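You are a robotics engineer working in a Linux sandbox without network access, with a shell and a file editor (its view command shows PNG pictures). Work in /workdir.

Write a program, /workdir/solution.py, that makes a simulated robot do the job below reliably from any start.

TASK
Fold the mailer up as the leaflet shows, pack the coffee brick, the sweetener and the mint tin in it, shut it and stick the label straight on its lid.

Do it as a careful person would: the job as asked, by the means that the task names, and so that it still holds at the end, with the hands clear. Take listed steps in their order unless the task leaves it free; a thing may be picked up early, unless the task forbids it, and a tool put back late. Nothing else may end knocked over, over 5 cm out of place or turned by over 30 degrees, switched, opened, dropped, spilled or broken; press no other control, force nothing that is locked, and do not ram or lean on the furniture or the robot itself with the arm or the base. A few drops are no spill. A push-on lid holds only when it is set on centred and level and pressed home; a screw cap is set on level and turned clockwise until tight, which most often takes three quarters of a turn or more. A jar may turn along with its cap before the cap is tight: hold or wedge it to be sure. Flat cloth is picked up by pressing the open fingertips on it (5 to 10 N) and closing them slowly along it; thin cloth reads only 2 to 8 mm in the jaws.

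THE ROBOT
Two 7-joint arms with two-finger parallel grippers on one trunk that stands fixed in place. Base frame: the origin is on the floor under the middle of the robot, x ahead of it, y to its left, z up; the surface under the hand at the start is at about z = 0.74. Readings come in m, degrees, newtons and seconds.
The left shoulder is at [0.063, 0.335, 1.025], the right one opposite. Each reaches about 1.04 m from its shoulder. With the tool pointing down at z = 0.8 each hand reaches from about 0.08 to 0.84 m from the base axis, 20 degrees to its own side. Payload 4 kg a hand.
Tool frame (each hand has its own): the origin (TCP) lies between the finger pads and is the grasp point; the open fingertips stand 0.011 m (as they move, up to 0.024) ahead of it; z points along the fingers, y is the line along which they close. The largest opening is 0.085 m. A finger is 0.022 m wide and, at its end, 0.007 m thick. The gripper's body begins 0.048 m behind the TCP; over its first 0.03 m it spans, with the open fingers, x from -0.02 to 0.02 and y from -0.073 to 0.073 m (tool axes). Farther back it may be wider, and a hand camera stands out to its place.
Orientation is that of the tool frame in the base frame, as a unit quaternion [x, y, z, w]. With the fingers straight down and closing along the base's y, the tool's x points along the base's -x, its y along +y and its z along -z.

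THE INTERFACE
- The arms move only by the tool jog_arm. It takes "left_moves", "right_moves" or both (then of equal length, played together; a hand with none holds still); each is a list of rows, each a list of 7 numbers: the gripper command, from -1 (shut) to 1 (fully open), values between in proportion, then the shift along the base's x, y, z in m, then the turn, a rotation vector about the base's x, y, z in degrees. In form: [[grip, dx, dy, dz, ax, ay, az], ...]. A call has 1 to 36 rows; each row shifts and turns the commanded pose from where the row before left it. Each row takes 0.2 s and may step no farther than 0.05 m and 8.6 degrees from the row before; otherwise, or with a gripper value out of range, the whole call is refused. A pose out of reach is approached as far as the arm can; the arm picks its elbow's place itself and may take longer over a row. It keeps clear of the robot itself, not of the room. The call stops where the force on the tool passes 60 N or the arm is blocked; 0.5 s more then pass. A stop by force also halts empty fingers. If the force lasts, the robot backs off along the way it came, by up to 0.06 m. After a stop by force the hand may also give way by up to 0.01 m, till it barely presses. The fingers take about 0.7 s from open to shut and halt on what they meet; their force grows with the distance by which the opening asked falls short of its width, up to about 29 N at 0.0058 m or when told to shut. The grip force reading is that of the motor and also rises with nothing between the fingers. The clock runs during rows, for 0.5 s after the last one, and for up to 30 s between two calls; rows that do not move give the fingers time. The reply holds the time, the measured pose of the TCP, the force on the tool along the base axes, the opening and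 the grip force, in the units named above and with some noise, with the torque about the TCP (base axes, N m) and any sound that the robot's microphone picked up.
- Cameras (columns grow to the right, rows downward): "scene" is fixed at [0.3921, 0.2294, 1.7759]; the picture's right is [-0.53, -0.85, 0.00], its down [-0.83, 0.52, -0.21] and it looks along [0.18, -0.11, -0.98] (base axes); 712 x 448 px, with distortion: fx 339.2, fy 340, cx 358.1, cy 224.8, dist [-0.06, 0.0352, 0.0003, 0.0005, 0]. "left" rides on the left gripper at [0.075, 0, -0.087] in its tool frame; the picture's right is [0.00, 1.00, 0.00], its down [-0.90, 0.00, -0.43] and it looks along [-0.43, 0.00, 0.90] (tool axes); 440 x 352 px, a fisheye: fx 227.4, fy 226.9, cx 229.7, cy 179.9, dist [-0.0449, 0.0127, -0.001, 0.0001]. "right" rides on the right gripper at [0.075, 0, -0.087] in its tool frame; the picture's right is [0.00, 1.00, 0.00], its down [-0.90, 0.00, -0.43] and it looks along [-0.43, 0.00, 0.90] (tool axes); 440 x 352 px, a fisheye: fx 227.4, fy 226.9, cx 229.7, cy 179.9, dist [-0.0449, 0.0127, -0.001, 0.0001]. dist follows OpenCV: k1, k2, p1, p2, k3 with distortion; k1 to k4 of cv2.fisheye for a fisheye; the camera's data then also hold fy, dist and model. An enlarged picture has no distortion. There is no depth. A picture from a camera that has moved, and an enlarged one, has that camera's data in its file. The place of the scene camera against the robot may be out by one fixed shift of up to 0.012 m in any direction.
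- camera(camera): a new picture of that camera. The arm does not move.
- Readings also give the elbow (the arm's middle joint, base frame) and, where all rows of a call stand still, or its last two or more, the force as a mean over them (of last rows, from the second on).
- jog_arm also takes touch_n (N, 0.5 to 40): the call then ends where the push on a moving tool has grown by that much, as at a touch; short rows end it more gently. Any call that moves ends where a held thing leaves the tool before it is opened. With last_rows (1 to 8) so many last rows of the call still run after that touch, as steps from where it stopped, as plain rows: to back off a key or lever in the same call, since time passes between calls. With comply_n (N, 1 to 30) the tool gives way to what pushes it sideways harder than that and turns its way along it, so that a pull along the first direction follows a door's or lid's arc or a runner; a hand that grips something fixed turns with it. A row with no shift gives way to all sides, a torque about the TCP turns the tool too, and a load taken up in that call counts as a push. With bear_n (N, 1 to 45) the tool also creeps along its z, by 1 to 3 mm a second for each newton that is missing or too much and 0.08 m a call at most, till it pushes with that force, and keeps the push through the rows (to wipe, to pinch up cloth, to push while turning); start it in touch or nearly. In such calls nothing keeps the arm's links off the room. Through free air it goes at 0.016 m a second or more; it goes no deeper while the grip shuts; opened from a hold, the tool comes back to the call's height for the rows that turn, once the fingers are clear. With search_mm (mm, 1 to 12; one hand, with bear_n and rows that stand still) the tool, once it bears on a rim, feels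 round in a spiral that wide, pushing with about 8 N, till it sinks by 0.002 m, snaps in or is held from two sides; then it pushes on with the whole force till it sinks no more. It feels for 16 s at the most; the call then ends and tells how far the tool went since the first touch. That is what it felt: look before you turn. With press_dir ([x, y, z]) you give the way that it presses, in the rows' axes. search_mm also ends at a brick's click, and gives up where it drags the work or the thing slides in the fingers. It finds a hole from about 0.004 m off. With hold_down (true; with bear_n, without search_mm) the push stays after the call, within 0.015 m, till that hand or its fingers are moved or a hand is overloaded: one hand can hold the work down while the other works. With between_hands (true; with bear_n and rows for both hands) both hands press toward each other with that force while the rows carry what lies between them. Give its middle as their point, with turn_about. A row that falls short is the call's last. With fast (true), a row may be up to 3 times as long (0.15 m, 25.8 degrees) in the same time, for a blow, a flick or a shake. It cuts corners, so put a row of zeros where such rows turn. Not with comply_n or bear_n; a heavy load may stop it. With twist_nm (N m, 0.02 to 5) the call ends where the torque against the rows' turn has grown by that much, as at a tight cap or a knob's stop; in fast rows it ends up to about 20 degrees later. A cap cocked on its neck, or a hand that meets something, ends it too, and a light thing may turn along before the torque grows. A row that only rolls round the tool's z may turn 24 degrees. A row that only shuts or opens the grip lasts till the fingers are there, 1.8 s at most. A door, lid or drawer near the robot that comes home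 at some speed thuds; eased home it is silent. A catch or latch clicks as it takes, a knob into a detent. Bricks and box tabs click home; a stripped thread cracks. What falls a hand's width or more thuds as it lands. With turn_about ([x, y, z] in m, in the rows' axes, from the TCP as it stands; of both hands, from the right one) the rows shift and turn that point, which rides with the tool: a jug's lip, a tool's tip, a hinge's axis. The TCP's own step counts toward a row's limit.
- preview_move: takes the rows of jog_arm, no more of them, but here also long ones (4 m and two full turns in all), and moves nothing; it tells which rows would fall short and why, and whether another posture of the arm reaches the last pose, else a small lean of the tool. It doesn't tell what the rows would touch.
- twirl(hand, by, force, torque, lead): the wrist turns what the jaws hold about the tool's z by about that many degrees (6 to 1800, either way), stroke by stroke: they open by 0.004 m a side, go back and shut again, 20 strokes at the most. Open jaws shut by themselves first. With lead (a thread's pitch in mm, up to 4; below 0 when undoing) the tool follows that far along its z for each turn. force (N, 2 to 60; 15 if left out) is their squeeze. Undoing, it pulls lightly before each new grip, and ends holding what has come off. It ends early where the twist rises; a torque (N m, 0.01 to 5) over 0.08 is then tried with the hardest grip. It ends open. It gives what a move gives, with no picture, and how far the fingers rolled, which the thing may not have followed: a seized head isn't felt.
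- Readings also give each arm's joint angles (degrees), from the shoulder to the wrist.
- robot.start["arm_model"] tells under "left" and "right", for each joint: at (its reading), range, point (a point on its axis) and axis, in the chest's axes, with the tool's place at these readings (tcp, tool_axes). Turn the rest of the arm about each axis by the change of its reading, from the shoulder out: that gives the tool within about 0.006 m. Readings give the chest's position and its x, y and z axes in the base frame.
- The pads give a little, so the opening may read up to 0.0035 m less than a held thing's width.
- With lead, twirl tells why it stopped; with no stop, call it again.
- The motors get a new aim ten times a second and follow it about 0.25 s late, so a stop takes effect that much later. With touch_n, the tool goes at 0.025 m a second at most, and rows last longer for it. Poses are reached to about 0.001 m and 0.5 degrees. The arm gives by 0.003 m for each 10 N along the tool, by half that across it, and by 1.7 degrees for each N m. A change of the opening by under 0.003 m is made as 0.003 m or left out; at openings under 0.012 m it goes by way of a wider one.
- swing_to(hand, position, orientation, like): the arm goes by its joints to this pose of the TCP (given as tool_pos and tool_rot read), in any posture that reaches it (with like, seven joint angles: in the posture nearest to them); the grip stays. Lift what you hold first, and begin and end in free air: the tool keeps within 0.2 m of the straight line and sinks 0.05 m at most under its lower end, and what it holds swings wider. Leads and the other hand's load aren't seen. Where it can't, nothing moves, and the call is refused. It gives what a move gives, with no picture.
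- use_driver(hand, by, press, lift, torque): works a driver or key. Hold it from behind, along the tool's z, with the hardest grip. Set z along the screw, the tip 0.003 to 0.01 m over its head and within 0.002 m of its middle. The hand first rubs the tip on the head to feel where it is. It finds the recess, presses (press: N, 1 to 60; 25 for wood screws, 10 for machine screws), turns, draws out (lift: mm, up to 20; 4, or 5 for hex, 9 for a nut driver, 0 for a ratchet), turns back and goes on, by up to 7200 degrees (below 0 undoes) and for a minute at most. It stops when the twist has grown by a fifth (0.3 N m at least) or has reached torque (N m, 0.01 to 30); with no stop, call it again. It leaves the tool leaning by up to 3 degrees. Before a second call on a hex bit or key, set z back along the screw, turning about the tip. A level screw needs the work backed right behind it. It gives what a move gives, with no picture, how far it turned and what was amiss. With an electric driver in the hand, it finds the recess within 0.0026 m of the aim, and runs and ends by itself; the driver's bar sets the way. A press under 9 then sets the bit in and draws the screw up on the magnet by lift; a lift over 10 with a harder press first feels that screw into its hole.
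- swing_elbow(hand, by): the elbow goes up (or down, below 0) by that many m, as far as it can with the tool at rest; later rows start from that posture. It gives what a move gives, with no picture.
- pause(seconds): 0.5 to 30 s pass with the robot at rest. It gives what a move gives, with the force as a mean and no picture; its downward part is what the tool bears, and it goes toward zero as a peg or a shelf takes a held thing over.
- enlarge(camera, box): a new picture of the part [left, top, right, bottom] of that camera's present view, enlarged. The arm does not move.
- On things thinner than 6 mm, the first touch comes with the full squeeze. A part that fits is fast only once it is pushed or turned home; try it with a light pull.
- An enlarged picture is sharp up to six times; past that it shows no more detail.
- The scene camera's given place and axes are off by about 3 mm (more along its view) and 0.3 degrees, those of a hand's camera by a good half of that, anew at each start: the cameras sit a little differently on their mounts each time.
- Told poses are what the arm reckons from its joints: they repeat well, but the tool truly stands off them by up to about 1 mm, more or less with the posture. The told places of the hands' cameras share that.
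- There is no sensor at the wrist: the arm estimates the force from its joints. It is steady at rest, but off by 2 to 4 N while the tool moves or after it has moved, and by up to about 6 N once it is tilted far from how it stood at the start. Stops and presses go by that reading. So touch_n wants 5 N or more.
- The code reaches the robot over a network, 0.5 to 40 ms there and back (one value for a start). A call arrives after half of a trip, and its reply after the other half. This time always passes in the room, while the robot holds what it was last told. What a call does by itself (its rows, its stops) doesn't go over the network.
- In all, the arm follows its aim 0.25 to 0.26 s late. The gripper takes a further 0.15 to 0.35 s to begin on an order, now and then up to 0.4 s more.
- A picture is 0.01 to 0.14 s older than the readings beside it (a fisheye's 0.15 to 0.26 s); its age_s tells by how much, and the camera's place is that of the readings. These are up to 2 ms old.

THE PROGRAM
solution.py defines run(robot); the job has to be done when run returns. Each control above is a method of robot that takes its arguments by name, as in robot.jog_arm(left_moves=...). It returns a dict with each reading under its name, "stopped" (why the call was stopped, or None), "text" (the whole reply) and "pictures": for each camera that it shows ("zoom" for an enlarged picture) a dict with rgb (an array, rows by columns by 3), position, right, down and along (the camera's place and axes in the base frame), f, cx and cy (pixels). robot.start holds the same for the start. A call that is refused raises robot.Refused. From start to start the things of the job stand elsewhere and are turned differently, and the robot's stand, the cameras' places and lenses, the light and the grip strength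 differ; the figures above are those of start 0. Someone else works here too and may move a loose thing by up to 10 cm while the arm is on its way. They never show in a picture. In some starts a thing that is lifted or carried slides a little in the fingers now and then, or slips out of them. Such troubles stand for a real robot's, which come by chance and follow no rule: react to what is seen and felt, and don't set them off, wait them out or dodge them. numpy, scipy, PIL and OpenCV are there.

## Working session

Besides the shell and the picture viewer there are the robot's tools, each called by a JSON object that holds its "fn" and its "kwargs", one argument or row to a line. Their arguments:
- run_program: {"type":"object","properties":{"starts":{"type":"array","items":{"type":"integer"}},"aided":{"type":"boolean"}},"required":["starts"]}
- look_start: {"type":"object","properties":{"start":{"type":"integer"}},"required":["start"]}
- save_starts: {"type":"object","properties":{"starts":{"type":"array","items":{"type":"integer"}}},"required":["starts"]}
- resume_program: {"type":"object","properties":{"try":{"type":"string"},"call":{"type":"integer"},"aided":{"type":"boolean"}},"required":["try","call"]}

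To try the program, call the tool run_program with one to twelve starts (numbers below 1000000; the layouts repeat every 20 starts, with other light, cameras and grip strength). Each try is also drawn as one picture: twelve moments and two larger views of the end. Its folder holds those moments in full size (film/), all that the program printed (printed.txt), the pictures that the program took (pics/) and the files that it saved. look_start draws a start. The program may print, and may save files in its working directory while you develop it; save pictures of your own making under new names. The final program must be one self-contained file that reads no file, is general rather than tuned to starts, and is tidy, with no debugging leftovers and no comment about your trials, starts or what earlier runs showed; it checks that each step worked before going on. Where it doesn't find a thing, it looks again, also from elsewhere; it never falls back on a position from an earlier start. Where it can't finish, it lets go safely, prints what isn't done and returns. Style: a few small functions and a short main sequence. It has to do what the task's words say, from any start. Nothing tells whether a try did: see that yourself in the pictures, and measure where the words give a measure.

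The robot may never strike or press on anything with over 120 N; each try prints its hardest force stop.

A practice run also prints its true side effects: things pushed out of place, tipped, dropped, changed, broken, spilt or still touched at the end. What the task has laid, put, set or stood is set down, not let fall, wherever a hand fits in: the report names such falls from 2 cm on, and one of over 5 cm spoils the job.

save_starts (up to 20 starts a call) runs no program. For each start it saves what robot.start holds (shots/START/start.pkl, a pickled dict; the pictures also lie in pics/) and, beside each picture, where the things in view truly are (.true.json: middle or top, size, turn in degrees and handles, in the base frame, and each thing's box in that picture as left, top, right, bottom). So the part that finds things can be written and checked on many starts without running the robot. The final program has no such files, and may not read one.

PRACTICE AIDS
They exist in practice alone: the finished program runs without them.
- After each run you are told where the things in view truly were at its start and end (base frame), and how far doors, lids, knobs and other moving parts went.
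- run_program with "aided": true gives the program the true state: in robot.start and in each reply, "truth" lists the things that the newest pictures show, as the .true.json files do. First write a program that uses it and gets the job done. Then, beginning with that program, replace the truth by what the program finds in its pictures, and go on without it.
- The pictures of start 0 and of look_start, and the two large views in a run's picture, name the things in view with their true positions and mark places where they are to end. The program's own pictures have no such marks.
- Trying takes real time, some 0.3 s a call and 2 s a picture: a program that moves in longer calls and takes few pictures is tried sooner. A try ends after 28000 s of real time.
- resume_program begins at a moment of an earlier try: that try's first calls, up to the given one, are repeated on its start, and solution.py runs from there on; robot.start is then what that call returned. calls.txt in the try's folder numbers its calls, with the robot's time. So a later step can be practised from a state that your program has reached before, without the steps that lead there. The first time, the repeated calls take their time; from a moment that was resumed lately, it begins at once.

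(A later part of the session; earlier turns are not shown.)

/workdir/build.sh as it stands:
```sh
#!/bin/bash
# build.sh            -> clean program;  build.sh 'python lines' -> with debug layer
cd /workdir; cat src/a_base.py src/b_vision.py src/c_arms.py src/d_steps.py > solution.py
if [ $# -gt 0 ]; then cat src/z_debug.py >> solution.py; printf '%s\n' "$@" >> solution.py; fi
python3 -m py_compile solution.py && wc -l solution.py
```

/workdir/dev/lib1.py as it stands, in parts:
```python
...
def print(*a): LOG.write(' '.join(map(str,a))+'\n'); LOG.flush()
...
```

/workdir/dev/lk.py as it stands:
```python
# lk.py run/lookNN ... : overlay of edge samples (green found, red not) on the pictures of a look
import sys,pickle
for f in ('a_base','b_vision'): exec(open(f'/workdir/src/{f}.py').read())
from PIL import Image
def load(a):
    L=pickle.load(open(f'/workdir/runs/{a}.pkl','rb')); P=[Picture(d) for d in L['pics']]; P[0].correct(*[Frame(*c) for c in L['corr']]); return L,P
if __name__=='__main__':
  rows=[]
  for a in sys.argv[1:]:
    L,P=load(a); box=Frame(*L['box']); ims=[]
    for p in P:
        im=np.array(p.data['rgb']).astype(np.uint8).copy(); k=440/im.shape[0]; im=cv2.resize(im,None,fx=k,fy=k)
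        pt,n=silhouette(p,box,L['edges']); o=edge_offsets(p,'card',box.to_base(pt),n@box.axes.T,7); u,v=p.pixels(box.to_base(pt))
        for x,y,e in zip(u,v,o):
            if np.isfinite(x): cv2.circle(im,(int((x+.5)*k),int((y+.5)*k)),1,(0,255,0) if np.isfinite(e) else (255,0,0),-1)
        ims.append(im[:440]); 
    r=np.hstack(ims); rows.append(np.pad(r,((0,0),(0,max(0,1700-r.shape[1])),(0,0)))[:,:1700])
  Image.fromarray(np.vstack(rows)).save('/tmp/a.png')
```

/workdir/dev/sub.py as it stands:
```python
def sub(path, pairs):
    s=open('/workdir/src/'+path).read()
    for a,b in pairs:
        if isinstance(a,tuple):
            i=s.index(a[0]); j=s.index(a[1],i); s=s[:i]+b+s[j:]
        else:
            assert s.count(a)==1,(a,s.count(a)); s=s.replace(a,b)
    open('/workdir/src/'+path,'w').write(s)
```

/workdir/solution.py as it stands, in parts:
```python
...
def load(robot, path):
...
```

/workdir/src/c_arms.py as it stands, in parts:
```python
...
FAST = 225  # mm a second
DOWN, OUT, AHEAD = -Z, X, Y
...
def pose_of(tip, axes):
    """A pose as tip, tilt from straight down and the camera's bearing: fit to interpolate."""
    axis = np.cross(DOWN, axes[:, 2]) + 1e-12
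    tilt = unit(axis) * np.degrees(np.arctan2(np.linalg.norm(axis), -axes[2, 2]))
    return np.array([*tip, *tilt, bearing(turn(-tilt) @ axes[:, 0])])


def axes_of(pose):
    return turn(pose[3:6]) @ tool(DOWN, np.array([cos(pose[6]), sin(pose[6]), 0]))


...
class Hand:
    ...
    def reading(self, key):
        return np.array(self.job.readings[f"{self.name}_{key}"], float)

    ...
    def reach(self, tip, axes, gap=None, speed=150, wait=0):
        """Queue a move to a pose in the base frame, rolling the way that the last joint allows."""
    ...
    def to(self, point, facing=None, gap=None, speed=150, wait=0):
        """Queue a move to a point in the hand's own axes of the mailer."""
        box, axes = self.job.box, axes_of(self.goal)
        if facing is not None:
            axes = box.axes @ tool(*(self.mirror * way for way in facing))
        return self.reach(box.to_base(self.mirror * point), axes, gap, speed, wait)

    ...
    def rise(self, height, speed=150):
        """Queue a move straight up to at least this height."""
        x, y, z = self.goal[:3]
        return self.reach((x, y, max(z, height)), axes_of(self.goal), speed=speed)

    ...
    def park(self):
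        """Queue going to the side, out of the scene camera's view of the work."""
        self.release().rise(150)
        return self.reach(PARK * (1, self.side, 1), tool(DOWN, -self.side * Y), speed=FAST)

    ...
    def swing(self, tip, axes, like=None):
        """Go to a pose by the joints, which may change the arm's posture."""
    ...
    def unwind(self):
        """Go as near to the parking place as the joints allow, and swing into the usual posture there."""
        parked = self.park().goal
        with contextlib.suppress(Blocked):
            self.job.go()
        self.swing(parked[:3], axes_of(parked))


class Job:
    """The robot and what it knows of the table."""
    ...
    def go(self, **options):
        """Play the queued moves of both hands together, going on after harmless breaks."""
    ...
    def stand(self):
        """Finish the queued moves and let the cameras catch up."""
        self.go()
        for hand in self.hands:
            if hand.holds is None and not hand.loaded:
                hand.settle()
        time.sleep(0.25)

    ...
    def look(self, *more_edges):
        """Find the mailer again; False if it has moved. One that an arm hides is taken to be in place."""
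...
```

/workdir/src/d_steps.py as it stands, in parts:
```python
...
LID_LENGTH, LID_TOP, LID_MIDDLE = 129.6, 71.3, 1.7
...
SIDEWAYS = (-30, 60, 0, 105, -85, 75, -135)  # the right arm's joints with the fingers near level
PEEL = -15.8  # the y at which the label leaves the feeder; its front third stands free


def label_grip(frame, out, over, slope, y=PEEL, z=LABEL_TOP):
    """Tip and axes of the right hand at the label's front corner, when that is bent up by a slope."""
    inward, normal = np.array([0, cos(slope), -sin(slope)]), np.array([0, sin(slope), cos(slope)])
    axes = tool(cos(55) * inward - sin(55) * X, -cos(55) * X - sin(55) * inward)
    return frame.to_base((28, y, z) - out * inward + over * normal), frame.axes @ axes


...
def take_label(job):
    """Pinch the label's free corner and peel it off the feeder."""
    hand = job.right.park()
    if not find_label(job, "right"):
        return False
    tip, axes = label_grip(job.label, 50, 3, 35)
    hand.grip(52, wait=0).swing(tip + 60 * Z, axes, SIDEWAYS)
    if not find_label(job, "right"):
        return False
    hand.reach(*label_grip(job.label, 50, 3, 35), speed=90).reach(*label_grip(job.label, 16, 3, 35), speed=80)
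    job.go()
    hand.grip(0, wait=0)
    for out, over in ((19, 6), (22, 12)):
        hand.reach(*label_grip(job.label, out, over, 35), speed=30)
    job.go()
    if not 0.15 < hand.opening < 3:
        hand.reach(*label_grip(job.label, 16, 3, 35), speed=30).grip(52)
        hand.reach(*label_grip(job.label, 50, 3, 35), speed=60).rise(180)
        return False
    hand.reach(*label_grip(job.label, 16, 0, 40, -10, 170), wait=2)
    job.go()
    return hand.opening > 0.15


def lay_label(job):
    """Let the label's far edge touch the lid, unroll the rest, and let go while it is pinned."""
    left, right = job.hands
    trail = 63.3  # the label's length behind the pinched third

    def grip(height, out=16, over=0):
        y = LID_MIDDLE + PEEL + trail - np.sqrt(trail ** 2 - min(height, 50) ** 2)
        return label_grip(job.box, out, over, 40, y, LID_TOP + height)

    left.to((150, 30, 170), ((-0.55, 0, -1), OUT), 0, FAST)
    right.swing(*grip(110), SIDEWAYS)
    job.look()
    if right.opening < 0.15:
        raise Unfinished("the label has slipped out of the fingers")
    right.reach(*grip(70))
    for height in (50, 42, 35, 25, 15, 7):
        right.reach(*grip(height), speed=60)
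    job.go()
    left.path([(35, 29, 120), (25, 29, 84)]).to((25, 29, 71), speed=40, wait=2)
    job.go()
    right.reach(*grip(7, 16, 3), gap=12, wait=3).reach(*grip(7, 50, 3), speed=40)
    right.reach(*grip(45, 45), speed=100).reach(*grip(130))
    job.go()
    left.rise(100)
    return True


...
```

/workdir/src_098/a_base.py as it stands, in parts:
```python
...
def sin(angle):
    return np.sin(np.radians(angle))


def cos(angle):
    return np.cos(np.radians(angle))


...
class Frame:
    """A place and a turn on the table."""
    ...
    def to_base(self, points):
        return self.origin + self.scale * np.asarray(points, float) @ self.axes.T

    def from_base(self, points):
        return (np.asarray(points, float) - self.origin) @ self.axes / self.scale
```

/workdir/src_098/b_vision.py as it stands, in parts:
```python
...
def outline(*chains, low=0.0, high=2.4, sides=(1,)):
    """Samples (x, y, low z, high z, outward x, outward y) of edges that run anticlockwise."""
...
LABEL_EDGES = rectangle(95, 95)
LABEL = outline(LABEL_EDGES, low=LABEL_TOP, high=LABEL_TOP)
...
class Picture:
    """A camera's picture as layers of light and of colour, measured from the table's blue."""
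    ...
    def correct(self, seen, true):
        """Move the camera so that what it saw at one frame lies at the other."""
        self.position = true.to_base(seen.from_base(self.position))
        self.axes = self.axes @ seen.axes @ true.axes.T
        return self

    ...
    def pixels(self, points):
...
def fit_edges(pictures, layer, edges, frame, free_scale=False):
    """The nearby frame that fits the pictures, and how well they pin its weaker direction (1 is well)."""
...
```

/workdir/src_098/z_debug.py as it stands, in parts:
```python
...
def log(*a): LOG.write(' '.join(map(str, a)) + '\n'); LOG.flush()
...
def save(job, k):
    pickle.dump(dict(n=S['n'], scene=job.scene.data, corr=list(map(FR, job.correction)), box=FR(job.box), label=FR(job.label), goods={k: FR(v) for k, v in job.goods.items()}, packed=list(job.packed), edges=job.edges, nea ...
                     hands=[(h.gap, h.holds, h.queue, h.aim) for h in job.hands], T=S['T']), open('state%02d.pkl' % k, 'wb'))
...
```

```bash
cd /workdir && for d in runs/098_* runs/099_*; do echo -n "$d: "; awk '/== 28/{f=1} f&&/swing #/{printf "%s ", $NF} f&&/== 29/{printf "[prev %s] ", p} /\. #/{p=$NF}' $d/log.txt; echo; done | cut -c1-220
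```

```text
runs/098_start100: -22,46,-6,121,-120,60,-130 [prev j-23,44,-8,113,-111,52,-146] 8,37,-4,132,-124,60,-133 
runs/098_start101: -27,59,11,78,-70,94,-158 [prev j-25,60,11,70,-70,94,-170] 8,37,-4,132,-124,60,-133 
runs/098_start102: -38,46,4,120,-86,75,-135 [prev j-34,43,4,113,-83,72,-150] 8,36,-5,133,-127,59,-131 
runs/098_start103: -34,47,15,115,-61,90,-131 [prev j-29,45,15,110,-62,90,-144] 8,36,-3,134,-126,61,-132 
runs/098_start104: 
runs/098_start105: -36,51,12,101,-55,95,-138 [prev j-31,49,13,97,-57,96,-148] 7,36,-2,133,-123,62,-133 
runs/098_start106: 8,45,22,142,-148,83,-131 [prev j-0,39,16,135,-139,69,-138] 7,36,-6,135,-129,60,-130 
runs/098_start107: -40,63,-1,66,-52,101,-161 [prev j-36,63,0,61,-54,102,-170] 8,37,-5,134,-128,60,-130 
runs/098_start108: -47,56,8,85,-45,103,-143 [prev j-42,54,9,82,-48,104,-151] 8,36,-4,134,-127,60,-131 
runs/098_start109: -17,44,11,141,-132,80,-121 [prev j-18,38,11,135,-127,69,-135] 8,36,-6,134,-130,60,-130 
runs/098_start110: -34,55,15,90,-64,98,-146 [prev j-31,54,15,84,-64,98,-158] 9,37,-2,132,-126,60,-133 
runs/098_start111: -60,48,26,120,-50,95,-119 [prev j-59,44,19,117,-51,92,-133] 7,36,-6,133,-127,59,-131 
runs/099_start112: -24,50,-1,103,-88,69,-148 [prev j-22,49,0,95,-84,68,-163] 7,37,-4,133,-125,60,-132 
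runs/099_start113: -33,54,12,93,-55,99,-142 -31,8,-25,102,3,72,-85 -32,8,-26,101,3,72,-85 -32,54,12,93,-56,98,-143 -30,8,-25,102,4,71,-85 -30,8,-24,102,3,71,-85 -33,53,12,95,-56,97,-142 
runs/099_start114: -39,66,2,58,-58,102,-166 [prev j-32,68,14,50,-68,108,-175] -32,8,-26,102,3,71,-85 -30,8,-24,102,3,72,-85 [prev j4,6,14,103,-2,72,-79] -31,8,-26,101,4,72,-85 -30,7,-24,102,3,72,-85 [prev j-30,7,-24,102,
runs/099_start115: -32,55,13,89,-66,96,-149 [prev j-28,55,13,82,-66,96,-161] 9,36,-4,133,-126,60,-132 
runs/099_start116: -35,47,4,112,-78,78,-140 [prev j-32,46,5,105,-76,77,-154] 8,37,-4,132,-123,60,-133 
runs/099_start117: -40,45,14,123,-66,85,-128 [prev j-35,43,14,118,-67,85,-140] 8,36,-4,133,-125,60,-133 
runs/099_start118: -47,51,20,104,-62,97,-135 [prev j-47,49,14,99,-62,94,-149] 8,37,-4,133,-126,60,-132 
runs/099_start119: -55,54,12,91,-47,102,-139 [prev j-51,53,12,87,-49,103,-148] 8,37,-4,134,-127,60,-131 
runs/099_start120: -22,46,-7,121,-120,60,-129 [prev j-23,43,-8,113,-112,52,-146] 8,36,-4,133,-125,60,-132 
runs/099_start121: -28,59,11,79,-70,94,-158 [prev j-25,59,10,71,-70,94,-170] 7,36,-5,135,-128,60,-130 
runs/099_start124: -43,44,8,127,-77,78,-128 [prev j-39,41,8,121,-77,77,-142] 7,37,-5,133,-126,60,-132 
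runs/099_start129: -16,44,12,142,-132,80,-122 [prev j-18,38,11,135,-126,69,-135] 8,37,-5,133,-128,59,-131 
```

```bash
cd /workdir && python3 - <<'E'
import pickle
d=pickle.load(open('runs/099_start114/state29.pkl','rb')); print(d['label'],d['box'])
E
cat > /tmp/t.py <<'E'
def run(robot):
    job = Job(robot); left, right = job.hands
    import pickle
    job.label = Frame(*LAB); job.box = Frame(510, 31, -90)
    trail = 63.3
    def grip(height, out=16, over=0):
        y = LID_MIDDLE + PEEL + trail - np.sqrt(trail ** 2 - min(height, 50) ** 2)
        return label_grip(job.box, out, over, 40, y, LID_TOP + height)
    def J(h): return np.round(h.reading('joint angles'))
    def setup(with_left=True):
        left.park(); job.go()
        tip, axes = label_grip(job.label, 50, 3, 35)
        right.swing(tip + 60 * Z, axes, SIDEWAYS)
        right.reach(*label_grip(job.label, 16, 0, 40, -10, 170), wait=2); job.go()
        if with_left: left.to((150, 30, 170), ((-0.55, 0, -1), OUT), 0, FAST); job.go()
        print('setup', J(right), J(left))
    def tryit(name, pose, like):
        try: right.swing(*pose, like); print(name, 'ok', J(right)); return True
        except Blocked as e: print(name, e); return False
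    for h in job.hands: h.park().grip(0, wait=0)
    job.stand()
    LAY = (8, 37, -4, 133, -126, 60, -132)
    setup()
    if not tryit('plain', grip(110), SIDEWAYS) and not tryit('like', grip(110), LAY):
        left.park(); job.go()
        if not tryit('left away', grip(110), SIDEWAYS): tryit('left away like', grip(110), LAY)
    setup()
    mid = (right.aim + pose_of(*grip(110))) / 2
    right.reach(mid[:3], axes_of(mid)); job.go(); print('half', J(right))
    tryit('half', grip(110), SIDEWAYS)
    setup()
    right.reach(*grip(110)); job.go(); print('jog', J(right), right.where)
    tryit('after jog', grip(110), SIDEWAYS)
    right.unwind()
    tryit('from park', grip(110), SIDEWAYS) or tryit('from park like', grip(110), LAY)
    right.unwind()
    right.reach(*grip(110)); job.go(); print('jog from park', J(right), right.where)
    tryit('after jog', grip(110), SIDEWAYS)
E
python3 - <<'E'
import pickle
d=pickle.load(open('/workdir/runs/099_start114/state29.pkl','rb'))
src=''.join(open('/workdir/src/'+n).read() for n in ('a_base.py','b_vision.py','c_arms.py','d_steps.py'))
open('/workdir/solution.py','w').write(src+'\nLAB=%r\n'%(tuple(map(float,d['label'][:3])),)+open('/tmp/t.py').read())
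E
```

```text
(np.float64(655.6549908444737), np.float64(-389.02999757199746), np.float64(-70.48998216444151), np.float64(1.000000005681601)) (np.float64(510.07490541728293), np.float64(30.50930865941932), np.float64(-89.79426437722104), np.float64(0.9999999608816317))
```

{"fn": "run_program", "kwargs": {
  "starts": [114]
}}

```text
start 114: the program ran to its end; ended at 105 s after 25 calls; force stops 0; side effects: none; picture: runs/100_start114/film.png
truly, at the start (base frame, m): mailer middle [0.535, -0.013, 0.741], turned -98.0 degrees; coffee brick middle [0.692, 0.211, 0.751], turned 171.0 degrees; mailer inside top [0.538, -0.013, 0.743], turned -98.0 degrees; sweetener middle [0.598, 0.31, 0.75], turned -71.0 degrees; mint tin middle [0.791, 0.166, 0.75], turned -62.0 degrees; label middle [0.656, -0.392, 0.815], turned -70.0 degrees; mailer left inner wall middle [0.563, 0.199, 0.741], turned to 0.0 degrees (shut 90.0, open 0.0); mailer left wall top middle [0.558, 0.162, 0.741], turned to 0.0 degrees (shut 90.0, open 0.0); mailer left front ear middle [0.453, 0.129, 0.741], turned to -0.0 degrees (shut 90.0, open 0.0); mailer left outer wall middle [0.553, 0.124, 0.741], turned to 0.0 degrees (shut 90.0, open 0.0); mailer right front ear middle [0.418, -0.128, 0.741], turned to -0.0 degrees (shut 90.0, open 0.0); mailer right outer wall middle [0.516, -0.149, 0.741], turned to 0.0 degrees (shut 90.0, open 0.0); mailer right wall top middle [0.511, -0.187, 0.741], turned to 0.0 degrees (shut 90.0, open 0.0); mailer right inner wall middle [0.506, -0.224, 0.741], turned to 0.0 degrees (shut 90.0, open 0.0); mailer left back ear middle [0.651, 0.103, 0.741], turned to 0.0 degrees (shut 90.0, open 0.0); mailer front wall middle [0.435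, 0.001, 0.741], turned to 0.0 degrees (shut 90.0, open 0.0)
truly, at the end (base frame, m): mailer middle [0.535, -0.013, 0.741], turned -98.0 degrees; coffee brick middle [0.692, 0.211, 0.751], turned 171.0 degrees; mailer inside top [0.538, -0.013, 0.743], turned -98.0 degrees; sweetener middle [0.598, 0.31, 0.75], turned -71.0 degrees; mint tin middle [0.791, 0.166, 0.75], turned -62.0 degrees; label middle [0.656, -0.392, 0.815], turned -70.0 degrees; mailer left inner wall middle [0.563, 0.199, 0.741], turned to 0.0 degrees (shut 90.0, open 0.0); mailer left wall top middle [0.558, 0.162, 0.741], turned to 0.0 degrees (shut 90.0, open 0.0); mailer left outer wall middle [0.553, 0.124, 0.741], turned to 0.0 degrees (shut 90.0, open 0.0); mailer front wall middle [0.435, 0.001, 0.741], turned to 0.0 degrees (shut 90.0, open 0.0); mailer left front ear middle [0.453, 0.129, 0.741], turned to -0.0 degrees (shut 90.0, open 0.0); mailer left back ear middle [0.651, 0.103, 0.741], turned to 0.0 degrees (shut 90.0, open 0.0); mailer right outer wall middle [0.516, -0.149, 0.741], turned to 0.0 degrees (shut 90.0, open 0.0); mailer right front ear middle [0.418, -0.128, 0.741], turned to -0.0 degrees (shut 90.0, open 0.0); mailer back wall middle [0.635, -0.026, 0.741], turned to -0.0 degrees (shut 90.0, open 0.0); mailer right wall top middle [0.511, -0.187, 0.741], turned to 0.0 degrees (shut 90.0, open 0.0)
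truly, parts that move: mailer left inner wall turns from 90 (shut) to 0 (open) degrees: 0 at the start, 0 to 0 on the way, 0 at the end; mailer left wall top turns from 90 (shut) to 0 (open) degrees: 0 at the start, 0 to 0 on the way, 0 at the end; mailer left front ear turns from 90 (shut) to 0 (open) degrees: -0 at the start, -0 to -0 on the way, -0 at the end; mailer left outer wall turns from 90 (shut) to 0 (open) degrees: 0 at the start, 0 to 0 on the way, 0 at the end; mailer right front ear turns from 90 (shut) to 0 (open) degrees: -0 at the start, -0 to -0 on the way, -0 at the end; mailer right outer wall turns from 90 (shut) to 0 (open) degrees: 0 at the start, 0 to 0 on the way, 0 at the end; mailer right wall top turns from 90 (shut) to 0 (open) degrees: 0 at the start, 0 to 0 on the way, 0 at the end; mailer right inner wall turns from 90 (shut) to 0 (open) degrees: 0 at the start, 0 to 0 on the way, 0 at the end
setup [ -31.   67.   15.   50.  -68.  108. -175.] [  1.  32.   4.  93. -36.  62. -69.]
plain ok [   9.   37.   -3.  133. -126.   61. -132.]
setup [ -31.   68.   16.   50.  -69.  109. -175.] [  2.  32.   5.  93. -36.  62. -68.]
half [-29.  45. -10. 106. -71.  66.  22.]
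half ok [   7.   37.   -5.  133. -126.   60. -132.]
setup [ -31.   68.   15.   50.  -69.  109. -175.] [  2.  32.   6.  93. -36.  63. -68.]
jog [  13.   36.    2.  132. -124.   62. -136.] [ 27.43241167  -1.56573586 191.950891  ]
after jog ok [   8.   37.   -4.  133. -126.   60. -132.]
from park ok [   8.   37.   -4.  133. -126.   60. -132.]
jog from park [-31.  62. -67. 132.  10. -30. 113.] [ 27.27656481  -2.08729419 190.88111972]
after jog ok [   8.   37.   -5.  133. -126.   60. -132.]
```

```bash
cd /workdir && tail -45 runs/099_start114/log.txt | head -15 | cut -c1-200; ls runs/099_start114/film; grep -n "swing_to" runs/099_start114/calls.txt | tail -5 | cut -c1-400; python3 dev/lk.py runs/099_start114/look40
```

```text
   STOP #313 stopped in row 4 (left hand): the held thing left the tool; the commanded pose is now the measured one
    . #314 t=659 l 190,-20,171 e0,-0,1 F1,2,4 o60.0 j-1,34,24,105,-56,77,-37 | r 230,-20,200 e0,-0,-0 F-0,-1,0 o81.9 j33,25,24,92,-10,65,-96
  look39 #317 t=659 510,31,-90 mailer: 510,31,-90 q=1.50 
== 27 place_for_label  #317 t=659
== 28 take_label  #317 t=659
    . #318 t=662 r 409,-111,270 e-1,0,-0 F0,-0,-1 o81.9 j19,6,31,103,-3,72,-77
  label True label: 655,-389,-71 q=1.00
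    . #321 t=665 r 410,-111,271 e0,0,1 F0,-1,0 o52.0 j19,6,31,103,-3,72,-77
   swing #322 t=670 -39,66,2,58,-58,102,-166
  label True label: 656,-389,-70 q=1.67
    . #325 t=673 r 454,127,87 e-1,-0,0 F-2,-0,1 o52.0 j-37,76,1,50,-59,99,-165
    . #326 t=675 r 455,128,98 e-1,0,1 F-0,0,1 o0.3 j-37,75,1,51,-59,100,-166
    . #327 t=677 r 453,132,180 e-1,0,0 F-1,-0,1 o0.3 j-32,68,14,50,-68,108,-175
== 29 lay_label  #327 t=677
    . #328 t=678 l 150,30,171 e-0,-0,1 F2,2,2 o0.0 j18,34,30,94,-48,70,-58
00_0s.png
01_37s.png
02_70s.png
03_107s.png
04_136s.png
05_183s.png
06_243s.png
07_349s.png
08_428s.png
09_531s.png
10_631s.png
11_714s.png
322:322 670.3 s swing_to
340:340 693.1 s swing_to
342:342 701.3 s swing_to
350:350 709.4 s swing_to
352:352 711.1 s swing_toTraceback (most recent call last):
  File "/workdir/dev/lk.py", line 10, in <module>
    L,P=load(a); box=Frame(*L['box']); ims=[]
        ~~~~^^^
  File "/workdir/dev/lk.py", line 6, in load
    L=pickle.load(open(f'/workdir/runs/{a}.pkl','rb')); P=[Picture(d) for d in L['pics']]; P[0].correct(*[Frame(*c) for c in L['corr']]); return L,P
                  ~~~~^^^^^^^^^^^^^^^^^^^^^^^^^^^^^^^
FileNotFoundError: [Errno 2] No such file or directory: '/workdir/runs/runs/099_start114/look40.pkl'
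```

View /tmp/a.png

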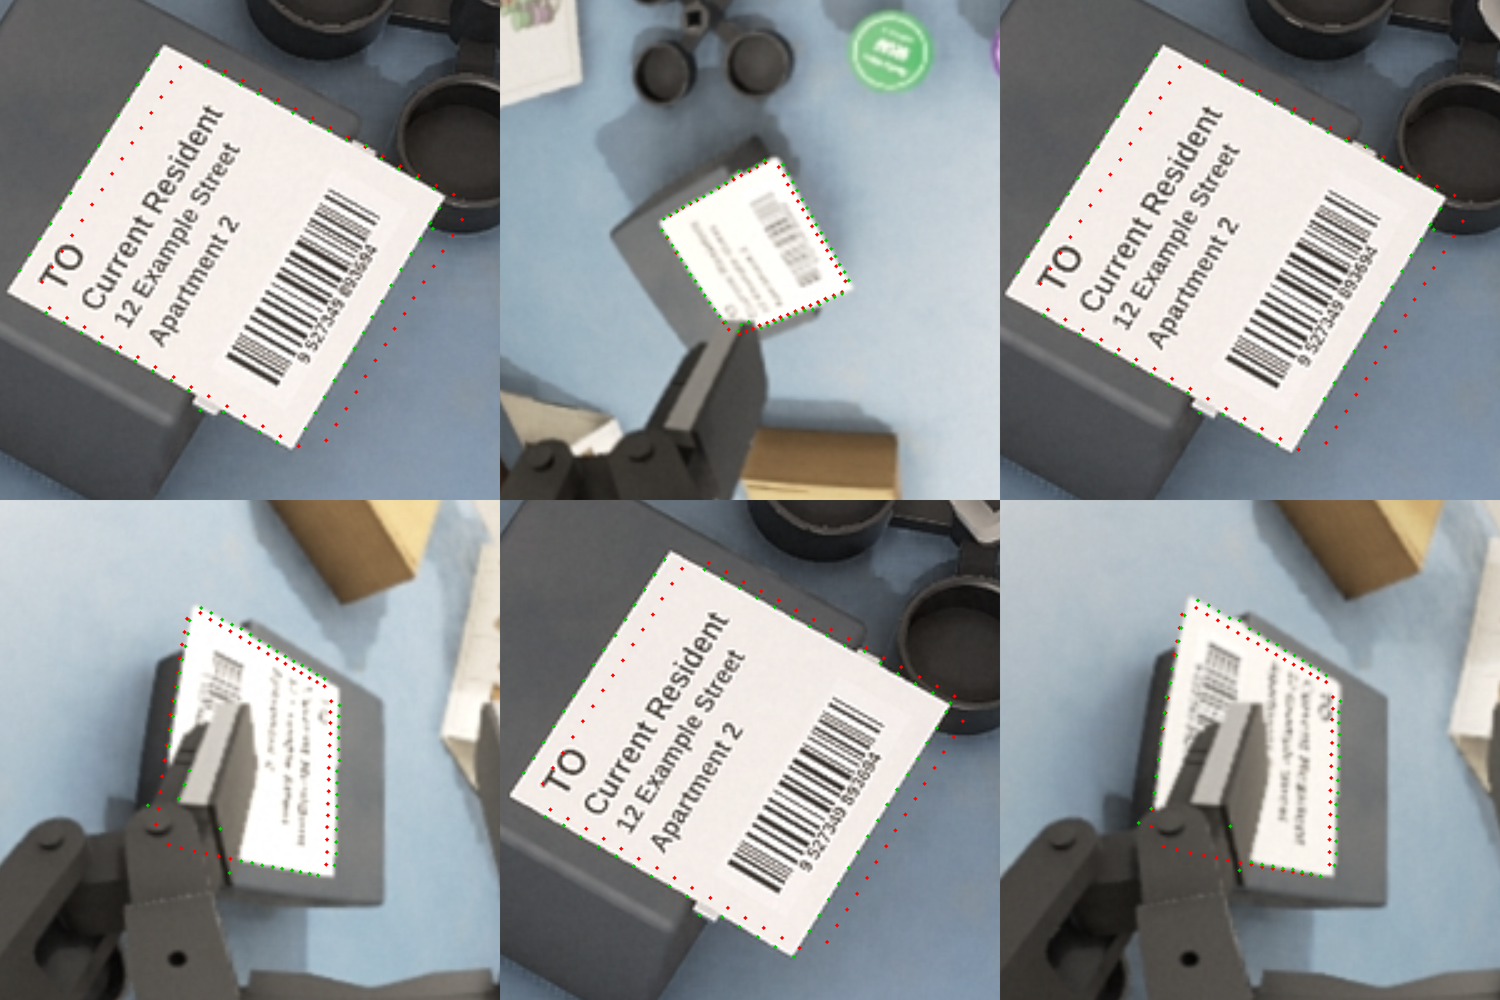

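```bash
cd /workdir && python3 dev/lk.py 099_start114/look40
```

```text
(no output)
```

View /tmp/a.png

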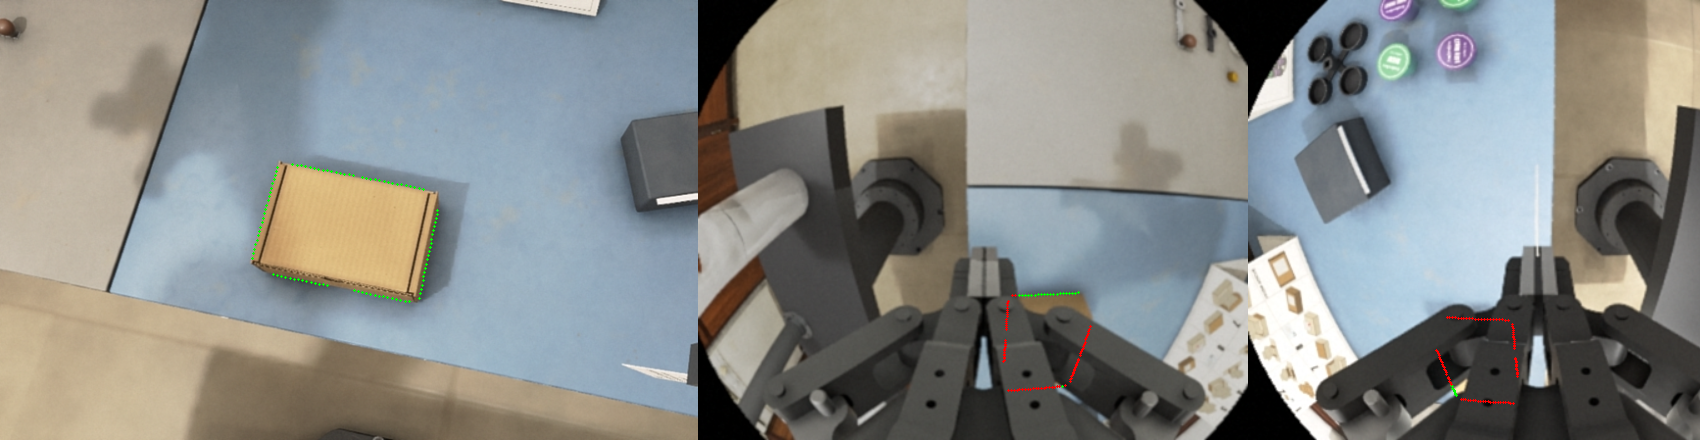

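```bash
cd /workdir && cat > /tmp/t.py <<'E'
def run(robot):
    job = load(robot, '/workdir/runs/099_start114/state29.pkl'); left, right = job.hands
    trail = 63.3
    def grip(height, out=16, over=0):
        y = LID_MIDDLE + PEEL + trail - np.sqrt(trail ** 2 - min(height, 50) ** 2)
        return label_grip(job.box, out, over, 40, y, LID_TOP + height)
    def J(h): return np.round(h.reading('joint angles'))
    def tryit(name, pose, like):
        try: right.swing(*pose, like); print(name, 'ok', J(right)); return True
        except Blocked as e: print(name, e); return False
    LAY = (8, 37, -4, 133, -126, 60, -132)
    left.to((150, 30, 170), ((-0.55, 0, -1), OUT), 0, FAST); job.go()
    if tryit('plain', grip(110), SIDEWAYS): return
    if tryit('like', grip(110), LAY): return
    left.park(); job.go()
    if tryit('left away', grip(110), SIDEWAYS): return
    if tryit('higher', grip(150), SIDEWAYS): return
    if tryit('higher', grip(200), SIDEWAYS): return
E
./build.sh "$(cat /tmp/t.py)"
```

```text
1672 solution.py
```

{"fn": "resume_program", "kwargs": {
  "try": "099_start114",
  "call": 327
}}

```text
start 114: the program ran to its end; ended at 680 s after 7 calls; force stops 0; side effects: parcel label is still touched; picture: runs/101_start114/film.png
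truly, at the start (base frame, m): mailer middle [0.535, -0.013, 0.741], turned -98.0 degrees; coffee brick middle [0.692, 0.211, 0.751], turned 171.0 degrees; mailer inside top [0.538, -0.013, 0.743], turned -98.0 degrees; sweetener middle [0.598, 0.31, 0.75], turned -71.0 degrees; mint tin middle [0.791, 0.166, 0.75], turned -62.0 degrees; label middle [0.656, -0.392, 0.815], turned -70.0 degrees; mailer left inner wall middle [0.563, 0.199, 0.741], turned to 0.0 degrees (shut 90.0, open 0.0); mailer left wall top middle [0.558, 0.162, 0.741], turned to 0.0 degrees (shut 90.0, open 0.0); mailer left front ear middle [0.453, 0.129, 0.741], turned to -0.0 degrees (shut 90.0, open 0.0); mailer left outer wall middle [0.553, 0.124, 0.741], turned to 0.0 degrees (shut 90.0, open 0.0); mailer right front ear middle [0.418, -0.128, 0.741], turned to -0.0 degrees (shut 90.0, open 0.0); mailer right outer wall middle [0.516, -0.149, 0.741], turned to 0.0 degrees (shut 90.0, open 0.0); mailer right wall top middle [0.511, -0.187, 0.741], turned to 0.0 degrees (shut 90.0, open 0.0); mailer right inner wall middle [0.506, -0.224, 0.741], turned to 0.0 degrees (shut 90.0, open 0.0); mailer left back ear middle [0.651, 0.103, 0.741], turned to 0.0 degrees (shut 90.0, open 0.0); mailer front wall middle [0.435, 0.001, 0.741], turned to 0.0 degrees (shut 90.0, open 0.0)
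truly, at the end (base frame, m): mailer middle [0.508, 0.031, 0.741], turned -90.0 degrees; coffee brick middle [0.51, -0.022, 0.754], turned -176.0 degrees; mailer inside top [0.512, 0.031, 0.743], turned -90.0 degrees; sweetener middle [0.515, 0.026, 0.753], turned 4.0 degrees; mint tin middle [0.506, 0.075, 0.753], turned 20.0 degrees; label middle [0.653, -0.395, 0.895], turned -66.0 degrees; label feeder middle [0.689, -0.38, 0.777], turned -70.0 degrees; green coffee capsule middle [0.58, -0.52, 0.762], turned -23.0 degrees; pod tier middle [0.71, -0.55, 0.755], turned -90.0 degrees; purple coffee capsule middle [0.495, -0.52, 0.762], turned -90.0 degrees; purple coffee capsule middle [0.58, -0.605, 0.762], turned 4.0 degrees; green coffee capsule middle [0.495, -0.605, 0.762], turned 71.0 degrees; spacer sleeve middle [0.505, -0.69, 0.756], turned -90.0 degrees; pod tower base middle [0.645, -0.725, 0.799], turned -90.0 degrees; mailer left wall top middle [0.509, 0.131, 0.81], turned to 92.1 degrees (shut 90.0, open 0.0); mailer left front ear middle [0.472, 0.131, 0.775], turned to 89.6 degrees (shut 90.0, open 0.0)
truly, parts that move: mailer left inner wall turns from 90 (shut) to 0 (open) degrees: 0 at the start, 0 to 122.5 on the way, 87.3 at the end; mailer left wall top turns from 90 (shut) to 0 (open) degrees: 0 at the start, -0.6 to 94.1 on the way, 92.1 at the end; mailer left front ear turns from 90 (shut) to 0 (open) degrees: -0 at the start, -25.1 to 163.4 on the way, 89.6 at the end; mailer left outer wall turns from 90 (shut) to 0 (open) degrees: 0 at the start, -7.1 to 90.4 on the way, 89.6 at the end; mailer right front ear turns from 90 (shut) to 0 (open) degrees: -0 at the start, -25.1 to 158.6 on the way, 89.6 at the end; mailer right outer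 wall turns from 90 (shut) to 0 (open) degrees: 0 at the start, 0 to 90.4 on the way, 89.6 at the end; mailer right wall top turns from 90 (shut) to 0 (open) degrees: 0 at the start, 0 to 94.1 on the way, 90.8 at the end; mailer right inner wall turns from 90 (shut) to 0 (open) degrees: 0 at the start, 0 to 124.8 on the way, 88.5 at the end
plain it found no way there; nothing moved
like it found no way there; nothing moved
left away it found no way there; nothing moved
higher it found no way there; nothing moved
higher it found no way there; nothing moved
```

```bash
cd /workdir && python3 - <<'E'
exec(open('dev/sub.py').read())
sub('d_steps.py',[
("""PEEL = -15.8  # the y at which the label leaves the feeder; its front third stands free
""","""PEEL = -15.8  # the y at which the label leaves the feeder; its front third stands free
PINCH = 17.5  # how far out from there the fingertips take it
"""),
("""    hand.reach(*label_grip(job.label, 50, 3, 35), speed=90).reach(*label_grip(job.label, 16, 3, 35), speed=80)
    job.go()
    hand.grip(0, wait=0)
    for out, over in ((19, 6), (22, 12)):
        hand.reach(*label_grip(job.label, out, over, 35), speed=30)
    job.go()
    if not 0.15 < hand.opening < 3:
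        hand.reach(*label_grip(job.label, 16, 3, 35), speed=30).grip(52)
        hand.reach(*label_grip(job.label, 50, 3, 35), speed=60).rise(180)
        return False
    hand.reach(*label_grip(job.label, 16, 0, 40, -10, 170), wait=2)
    job.go()
    return hand.opening > 0.15
""","""    hand.reach(*label_grip(job.label, 50, 3, 35), speed=90)
    for out in PINCH + np.array([0, 5, 10]):  # farther out each time that the fingers meet the feeder
        hand.reach(*label_grip(job.label, out, 3, 35), speed=80)
        job.go()
        hand.grip(0, wait=1)
        job.go()
        if hand.opening < 3:
            for lift in ((out + 3, 6), (out + 6, 12)):
                hand.reach(*label_grip(job.label, *lift, 35), speed=30)
            job.go()
            break
        hand.grip(52)
    if not 0.15 < hand.opening < 3 or hand.queue:
        hand.reach(*label_grip(job.label, out, 3, 35), speed=30).grip(52)
        hand.reach(*label_grip(job.label, 50, 3, 35), speed=60).rise(180)
        return False
    hand.reach(*label_grip(job.label, out, 0, 40, -10, 170), wait=2)
    job.go()
    return hand.opening > 0.15
"""),
("def grip(height, out=16, over=0):","def grip(height, out=PINCH, over=0):"),
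("""    right.swing(*grip(110), SIDEWAYS)
    job.look()
""","""    try:
        right.swing(*grip(110), SIDEWAYS)
    except Blocked:
        right.reach(*grip(110))
    job.look()
"""),
("right.reach(*grip(7, 16, 3), gap=12","right.reach(*grip(7, PINCH, 3), gap=12"),
])
E
./build.sh "RESUME='/workdir/runs/099_start114/state%02d.pkl'; FIRST=29"
```

```text
1665 solution.py
```

{"fn": "resume_program", "kwargs": {
  "try": "099_start114",
  "call": 327
}}

```text
start 114: the program ran to its end; ended at 715 s after 16 calls; force stops 0; side effects: none; picture: runs/102_start114/film.png
truly, at the start (base frame, m): mailer middle [0.535, -0.013, 0.741], turned -98.0 degrees; coffee brick middle [0.692, 0.211, 0.751], turned 171.0 degrees; mailer inside top [0.538, -0.013, 0.743], turned -98.0 degrees; sweetener middle [0.598, 0.31, 0.75], turned -71.0 degrees; mint tin middle [0.791, 0.166, 0.75], turned -62.0 degrees; label middle [0.656, -0.392, 0.815], turned -70.0 degrees; mailer left inner wall middle [0.563, 0.199, 0.741], turned to 0.0 degrees (shut 90.0, open 0.0); mailer left wall top middle [0.558, 0.162, 0.741], turned to 0.0 degrees (shut 90.0, open 0.0); mailer left front ear middle [0.453, 0.129, 0.741], turned to -0.0 degrees (shut 90.0, open 0.0); mailer left outer wall middle [0.553, 0.124, 0.741], turned to 0.0 degrees (shut 90.0, open 0.0); mailer right front ear middle [0.418, -0.128, 0.741], turned to -0.0 degrees (shut 90.0, open 0.0); mailer right outer wall middle [0.516, -0.149, 0.741], turned to 0.0 degrees (shut 90.0, open 0.0); mailer right wall top middle [0.511, -0.187, 0.741], turned to 0.0 degrees (shut 90.0, open 0.0); mailer right inner wall middle [0.506, -0.224, 0.741], turned to 0.0 degrees (shut 90.0, open 0.0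); mailer left back ear middle [0.651, 0.103, 0.741], turned to 0.0 degrees (shut 90.0, open 0.0); mailer front wall middle [0.435, 0.001, 0.741], turned to 0.0 degrees (shut 90.0, open 0.0)
truly, at the end (base frame, m): mailer middle [0.507, 0.029, 0.741], turned -91.0 degrees; label middle [0.506, 0.028, 0.81], turned -94.0 degrees; purple coffee capsule middle [0.495, -0.52, 0.762], turned -90.0 degrees; mailer left wall top middle [0.508, 0.129, 0.81], turned to 91.9 degrees (shut 90.0, open 0.0); green coffee capsule middle [0.58, -0.52, 0.762], turned -23.0 degrees; green coffee capsule middle [0.495, -0.605, 0.762], turned 71.0 degrees; mailer left outer wall middle [0.508, 0.132, 0.776], turned to 89.6 degrees (shut 90.0, open 0.0); mailer left lid wing middle [0.509, 0.121, 0.782], turned to 89.2 degrees (shut 90.0, open 0.0); mailer left inner wall middle [0.508, 0.125, 0.776], turned to 87.5 degrees (shut 90.0, open 0.0); label feeder middle [0.689, -0.38, 0.777], turned -70.0 degrees; purple coffee capsule middle [0.58, -0.605, 0.762], turned 4.0 degrees; mailer right wall top middle [0.506, -0.071, 0.81], turned to 90.6 degrees (shut 90.0, open 0.0); mailer right outer wall middle [0.506, -0.075, 0.776], turned to 89.6 degrees (shut 90.0, open 0.0); mailer right lid wing middle [0.506, -0.063, 0.782], turned to 89.2 degrees (shut 90.0, open 0.0); spacer sleeve middle [0.505, -0.69, 0.756], turned -90.0 degrees; mailer lid middle [0.508, 0.029, 0.808], turned to 91.4 degrees (shut 90.0, open 0.0)
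truly, parts that move: mailer left inner wall turns from 90 (shut) to 0 (open) degrees: 0 at the start, 0 to 87.5 on the way, 87.5 at the end; mailer left wall top turns from 90 (shut) to 0 (open) degrees: 0 at the start, 0 to 92.1 on the way, 91.9 at the end; mailer left front ear turns from 90 (shut) to 0 (open) degrees: -0 at the start, -0 to -0 on the way, -0 at the end; mailer left outer wall turns from 90 (shut) to 0 (open) degrees: 0 at the start, 0 to 89.6 on the way, 89.6 at the end; mailer right front ear turns from 90 (shut) to 0 (open) degrees: -0 at the start, -0 to -0 on the way, -0 at the end; mailer right outer wall turns from 90 (shut) to 0 (open) degrees: 0 at the start, 0 to 89.6 on the way, 89.6 at the end; mailer right wall top turns from 90 (shut) to 0 (open) degrees: 0 at the start, 0 to 90.8 on the way, 90.6 at the end; mailer right inner wall turns from 90 (shut) to 0 (open) degrees: 0 at the start, 0 to 88.8 on the way, 88.8 at the end
```

```bash
cd /workdir && cat runs/102_start114/log.txt | cut -c1-200; ls runs/102_start114 | head -30; ls runs/099_start112 | grep -v -E "look|state"; ls runs/099_start112/pics | tail -4
```

```text
== 29 lay_label  #327 t=676
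    . #328 t=678 l 150,29,170 e0,-1,0 F2,3,4 o0.0 j18,34,31,95,-50,70,-57
    . #330 t=682 r 27,-4,192 e-1,-1,-1 F-1,0,1 o0.3 j12,36,1,133,-124,62,-135
  look1 #334 t=683 509,32,-90 mailer: 509,32,-90 q=1.64 
    . #335 t=686 r 28,-27,89 e-0,-0,-1 F-2,1,2 o0.3 j14,56,1,136,-134,77,-116
    . #336 t=688 l 25,28,76 e-0,-1,5 F1,0,12 o0.0 j22,42,14,97,-54,49,-63
    . #337 t=692 r 28,-3,212 e0,-0,-0 F-1,0,1 o12.0 j12,32,0,133,-124,59,-138
== 30 press_label  #337 t=692
    . #338 t=698 l 26,28,100 e1,-1,-0 F-2,0,1 o0.0 j47,44,32,81,-25,61,-100 | r 414,-106,270 e1,0,0 F-0,-1,0 o12.0 j3,6,13,103,-1,71,-80
    . #340 t=714 l 347,-112,270 e0,-0,-0 F-1,3,-1 o57.3 j32,6,45,104,-5,71,-75
  look2 #343 t=714 507,31,-91 mailer: 507,31,-91 q=1.30 
END t=714
calls.txt
film
film.png
log.txt
look01.pkl
look02.pkl
pics
printed.txt
solution.py
state29.pkl
state30.pkl
state99.pkl
calls.txt
film
film.png
log.txt
pics
printed.txt
solution.py
355_left.json
355_left.png
356_right.json
356_right.png
```

```bash
cd /workdir && export OMP_NUM_THREADS=1 OPENBLAS_NUM_THREADS=1; cat dev/lk.py | head -8; cat > dev/fin.py <<'E'
import sys,glob,pickle,numpy as np
exec(''.join(open('/workdir/src/'+n).read() for n in ('a_base.py','b_vision.py')))
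for d in sorted(sum([glob.glob(f'/workdir/runs/{a}_start*') for a in sys.argv[1:]],[])):
    if 'END' not in open(d+'/log.txt').read(): continue
    L=pickle.load(open(sorted(glob.glob(d+'/look*.pkl'))[-1],'rb')); P=[Picture(x) for x in L['pics']]; P[0].correct(*[Frame(*c) for c in L['corr']])
    box=Frame(*L['box']); lab,q=fit_edges(P,'light',outline(LABEL_EDGES,low=71.3,high=71.3),box)
    print(d[-12:],np.round(box.from_base(lab.origin)[:2],1),'%.1f'%(lab.yaw-box.yaw),'%.2f'%q)
E
python3 dev/fin.py 098 099 102
```

```text
# lk.py run/lookNN ... : overlay of edge samples (green found, red not) on the pictures of a look
import sys,pickle
for f in ('a_base','b_vision'): exec(open(f'/workdir/src/{f}.py').read())
from PIL import Image
def load(a):
    L=pickle.load(open(f'/workdir/runs/{a}.pkl','rb')); P=[Picture(d) for d in L['pics']]; P[0].correct(*[Frame(*c) for c in L['corr']]); return L,P
if __name__=='__main__':
  rows=[]
098_start100 [2.3 1. ] 0.6 1.03
098_start101 [ 0.6 -0.4] -0.1 1.00
098_start102 [-0.   3.2] -0.5 1.37
098_start103 [0.7 0.8] -0.6 1.20
098_start105 [0.8 1.2] 0.6 1.43
098_start106 [-2.9  3.1] -1.3 1.13
098_start107 [-1.1  1.2] 0.0 1.23
098_start108 [ 0.9 -2.5] 0.5 1.07
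098_start109 [-2.4  1. ] 0.5 1.43
098_start110 [-0.1  4.2] -1.1 1.23
098_start111 [2.7 5.9] -1.6 1.27
099_start112 [ 0.6 -2.7] -3.3 1.33
099_start115 [-0.6 -0.4] -1.2 1.30
099_start116 [ 8.1 -0.8] -1.4 1.03
099_start117 [1.6 3.6] 0.2 1.07
099_start118 [1.4 5.7] 0.4 1.23
099_start119 [0.7 0.6] -1.4 1.30
099_start120 [0.8 0. ] -0.8 1.33
099_start121 [ 0.2 -0.6] -0.1 1.30
099_start124 [1.6 0.5] -0.9 1.10
099_start129 [ 1.  -0.4] -0.9 1.17
102_start114 [ 0.7 -1.5] -3.5 1.27
```

```bash
cd /workdir && export OMP_NUM_THREADS=1 OPENBLAS_NUM_THREADS=1; cat > dev/held.py <<'E'
import sys,glob,pickle,numpy as np
exec(''.join(open('/workdir/src/'+n).read() for n in ('a_base.py','b_vision.py','c_arms.py','d_steps.py')))
from PIL import Image, ImageDraw
rows=[]
for a in sys.argv[1:]:
    d='/workdir/runs/'+a
    L=pickle.load(open(sorted(glob.glob(d+'/look*.pkl'))[-2],'rb')); P=[Picture(x) for x in L['pics']]; P[0].correct(*[Frame(*c) for c in L['corr']])
    box=Frame(*L['box']); trail=63.3
    y=LID_MIDDLE+PEEL+trail-np.sqrt(trail**2-50**2)
    inward=np.array([0,cos(40),-sin(40)])
    pts=np.array([np.array([px,y,LID_TOP+110])+(py-PEEL)*inward for px,py in LABEL[:,:2]])
    ims=[]
    for p in P[:2]:
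        im=Image.fromarray(np.asarray(p.data['rgb'],np.uint8)); s=440/im.height; im=im.resize((int(im.width*s),440)); dr=ImageDraw.Draw(im)
        for u,v in zip(*p.pixels(box.to_base(pts))):
            if np.isfinite(u): dr.ellipse([(u+.5)*s-1,(v+.5)*s-1,(u+.5)*s+1,(v+.5)*s+1],fill='red')
        ims.append(im)
    rows.append(ims)
W=max(sum(i.width for i in r) for r in rows); out=Image.new('RGB',(W,440*len(rows)))
for k,r in enumerate(rows):
    x=0
    for i in r: out.paste(i,(x,440*k)); x+=i.width
out.save('/tmp/a.png')
E
python3 dev/held.py 102_start114 099_start112 099_start116
```

```text
(no output)
```

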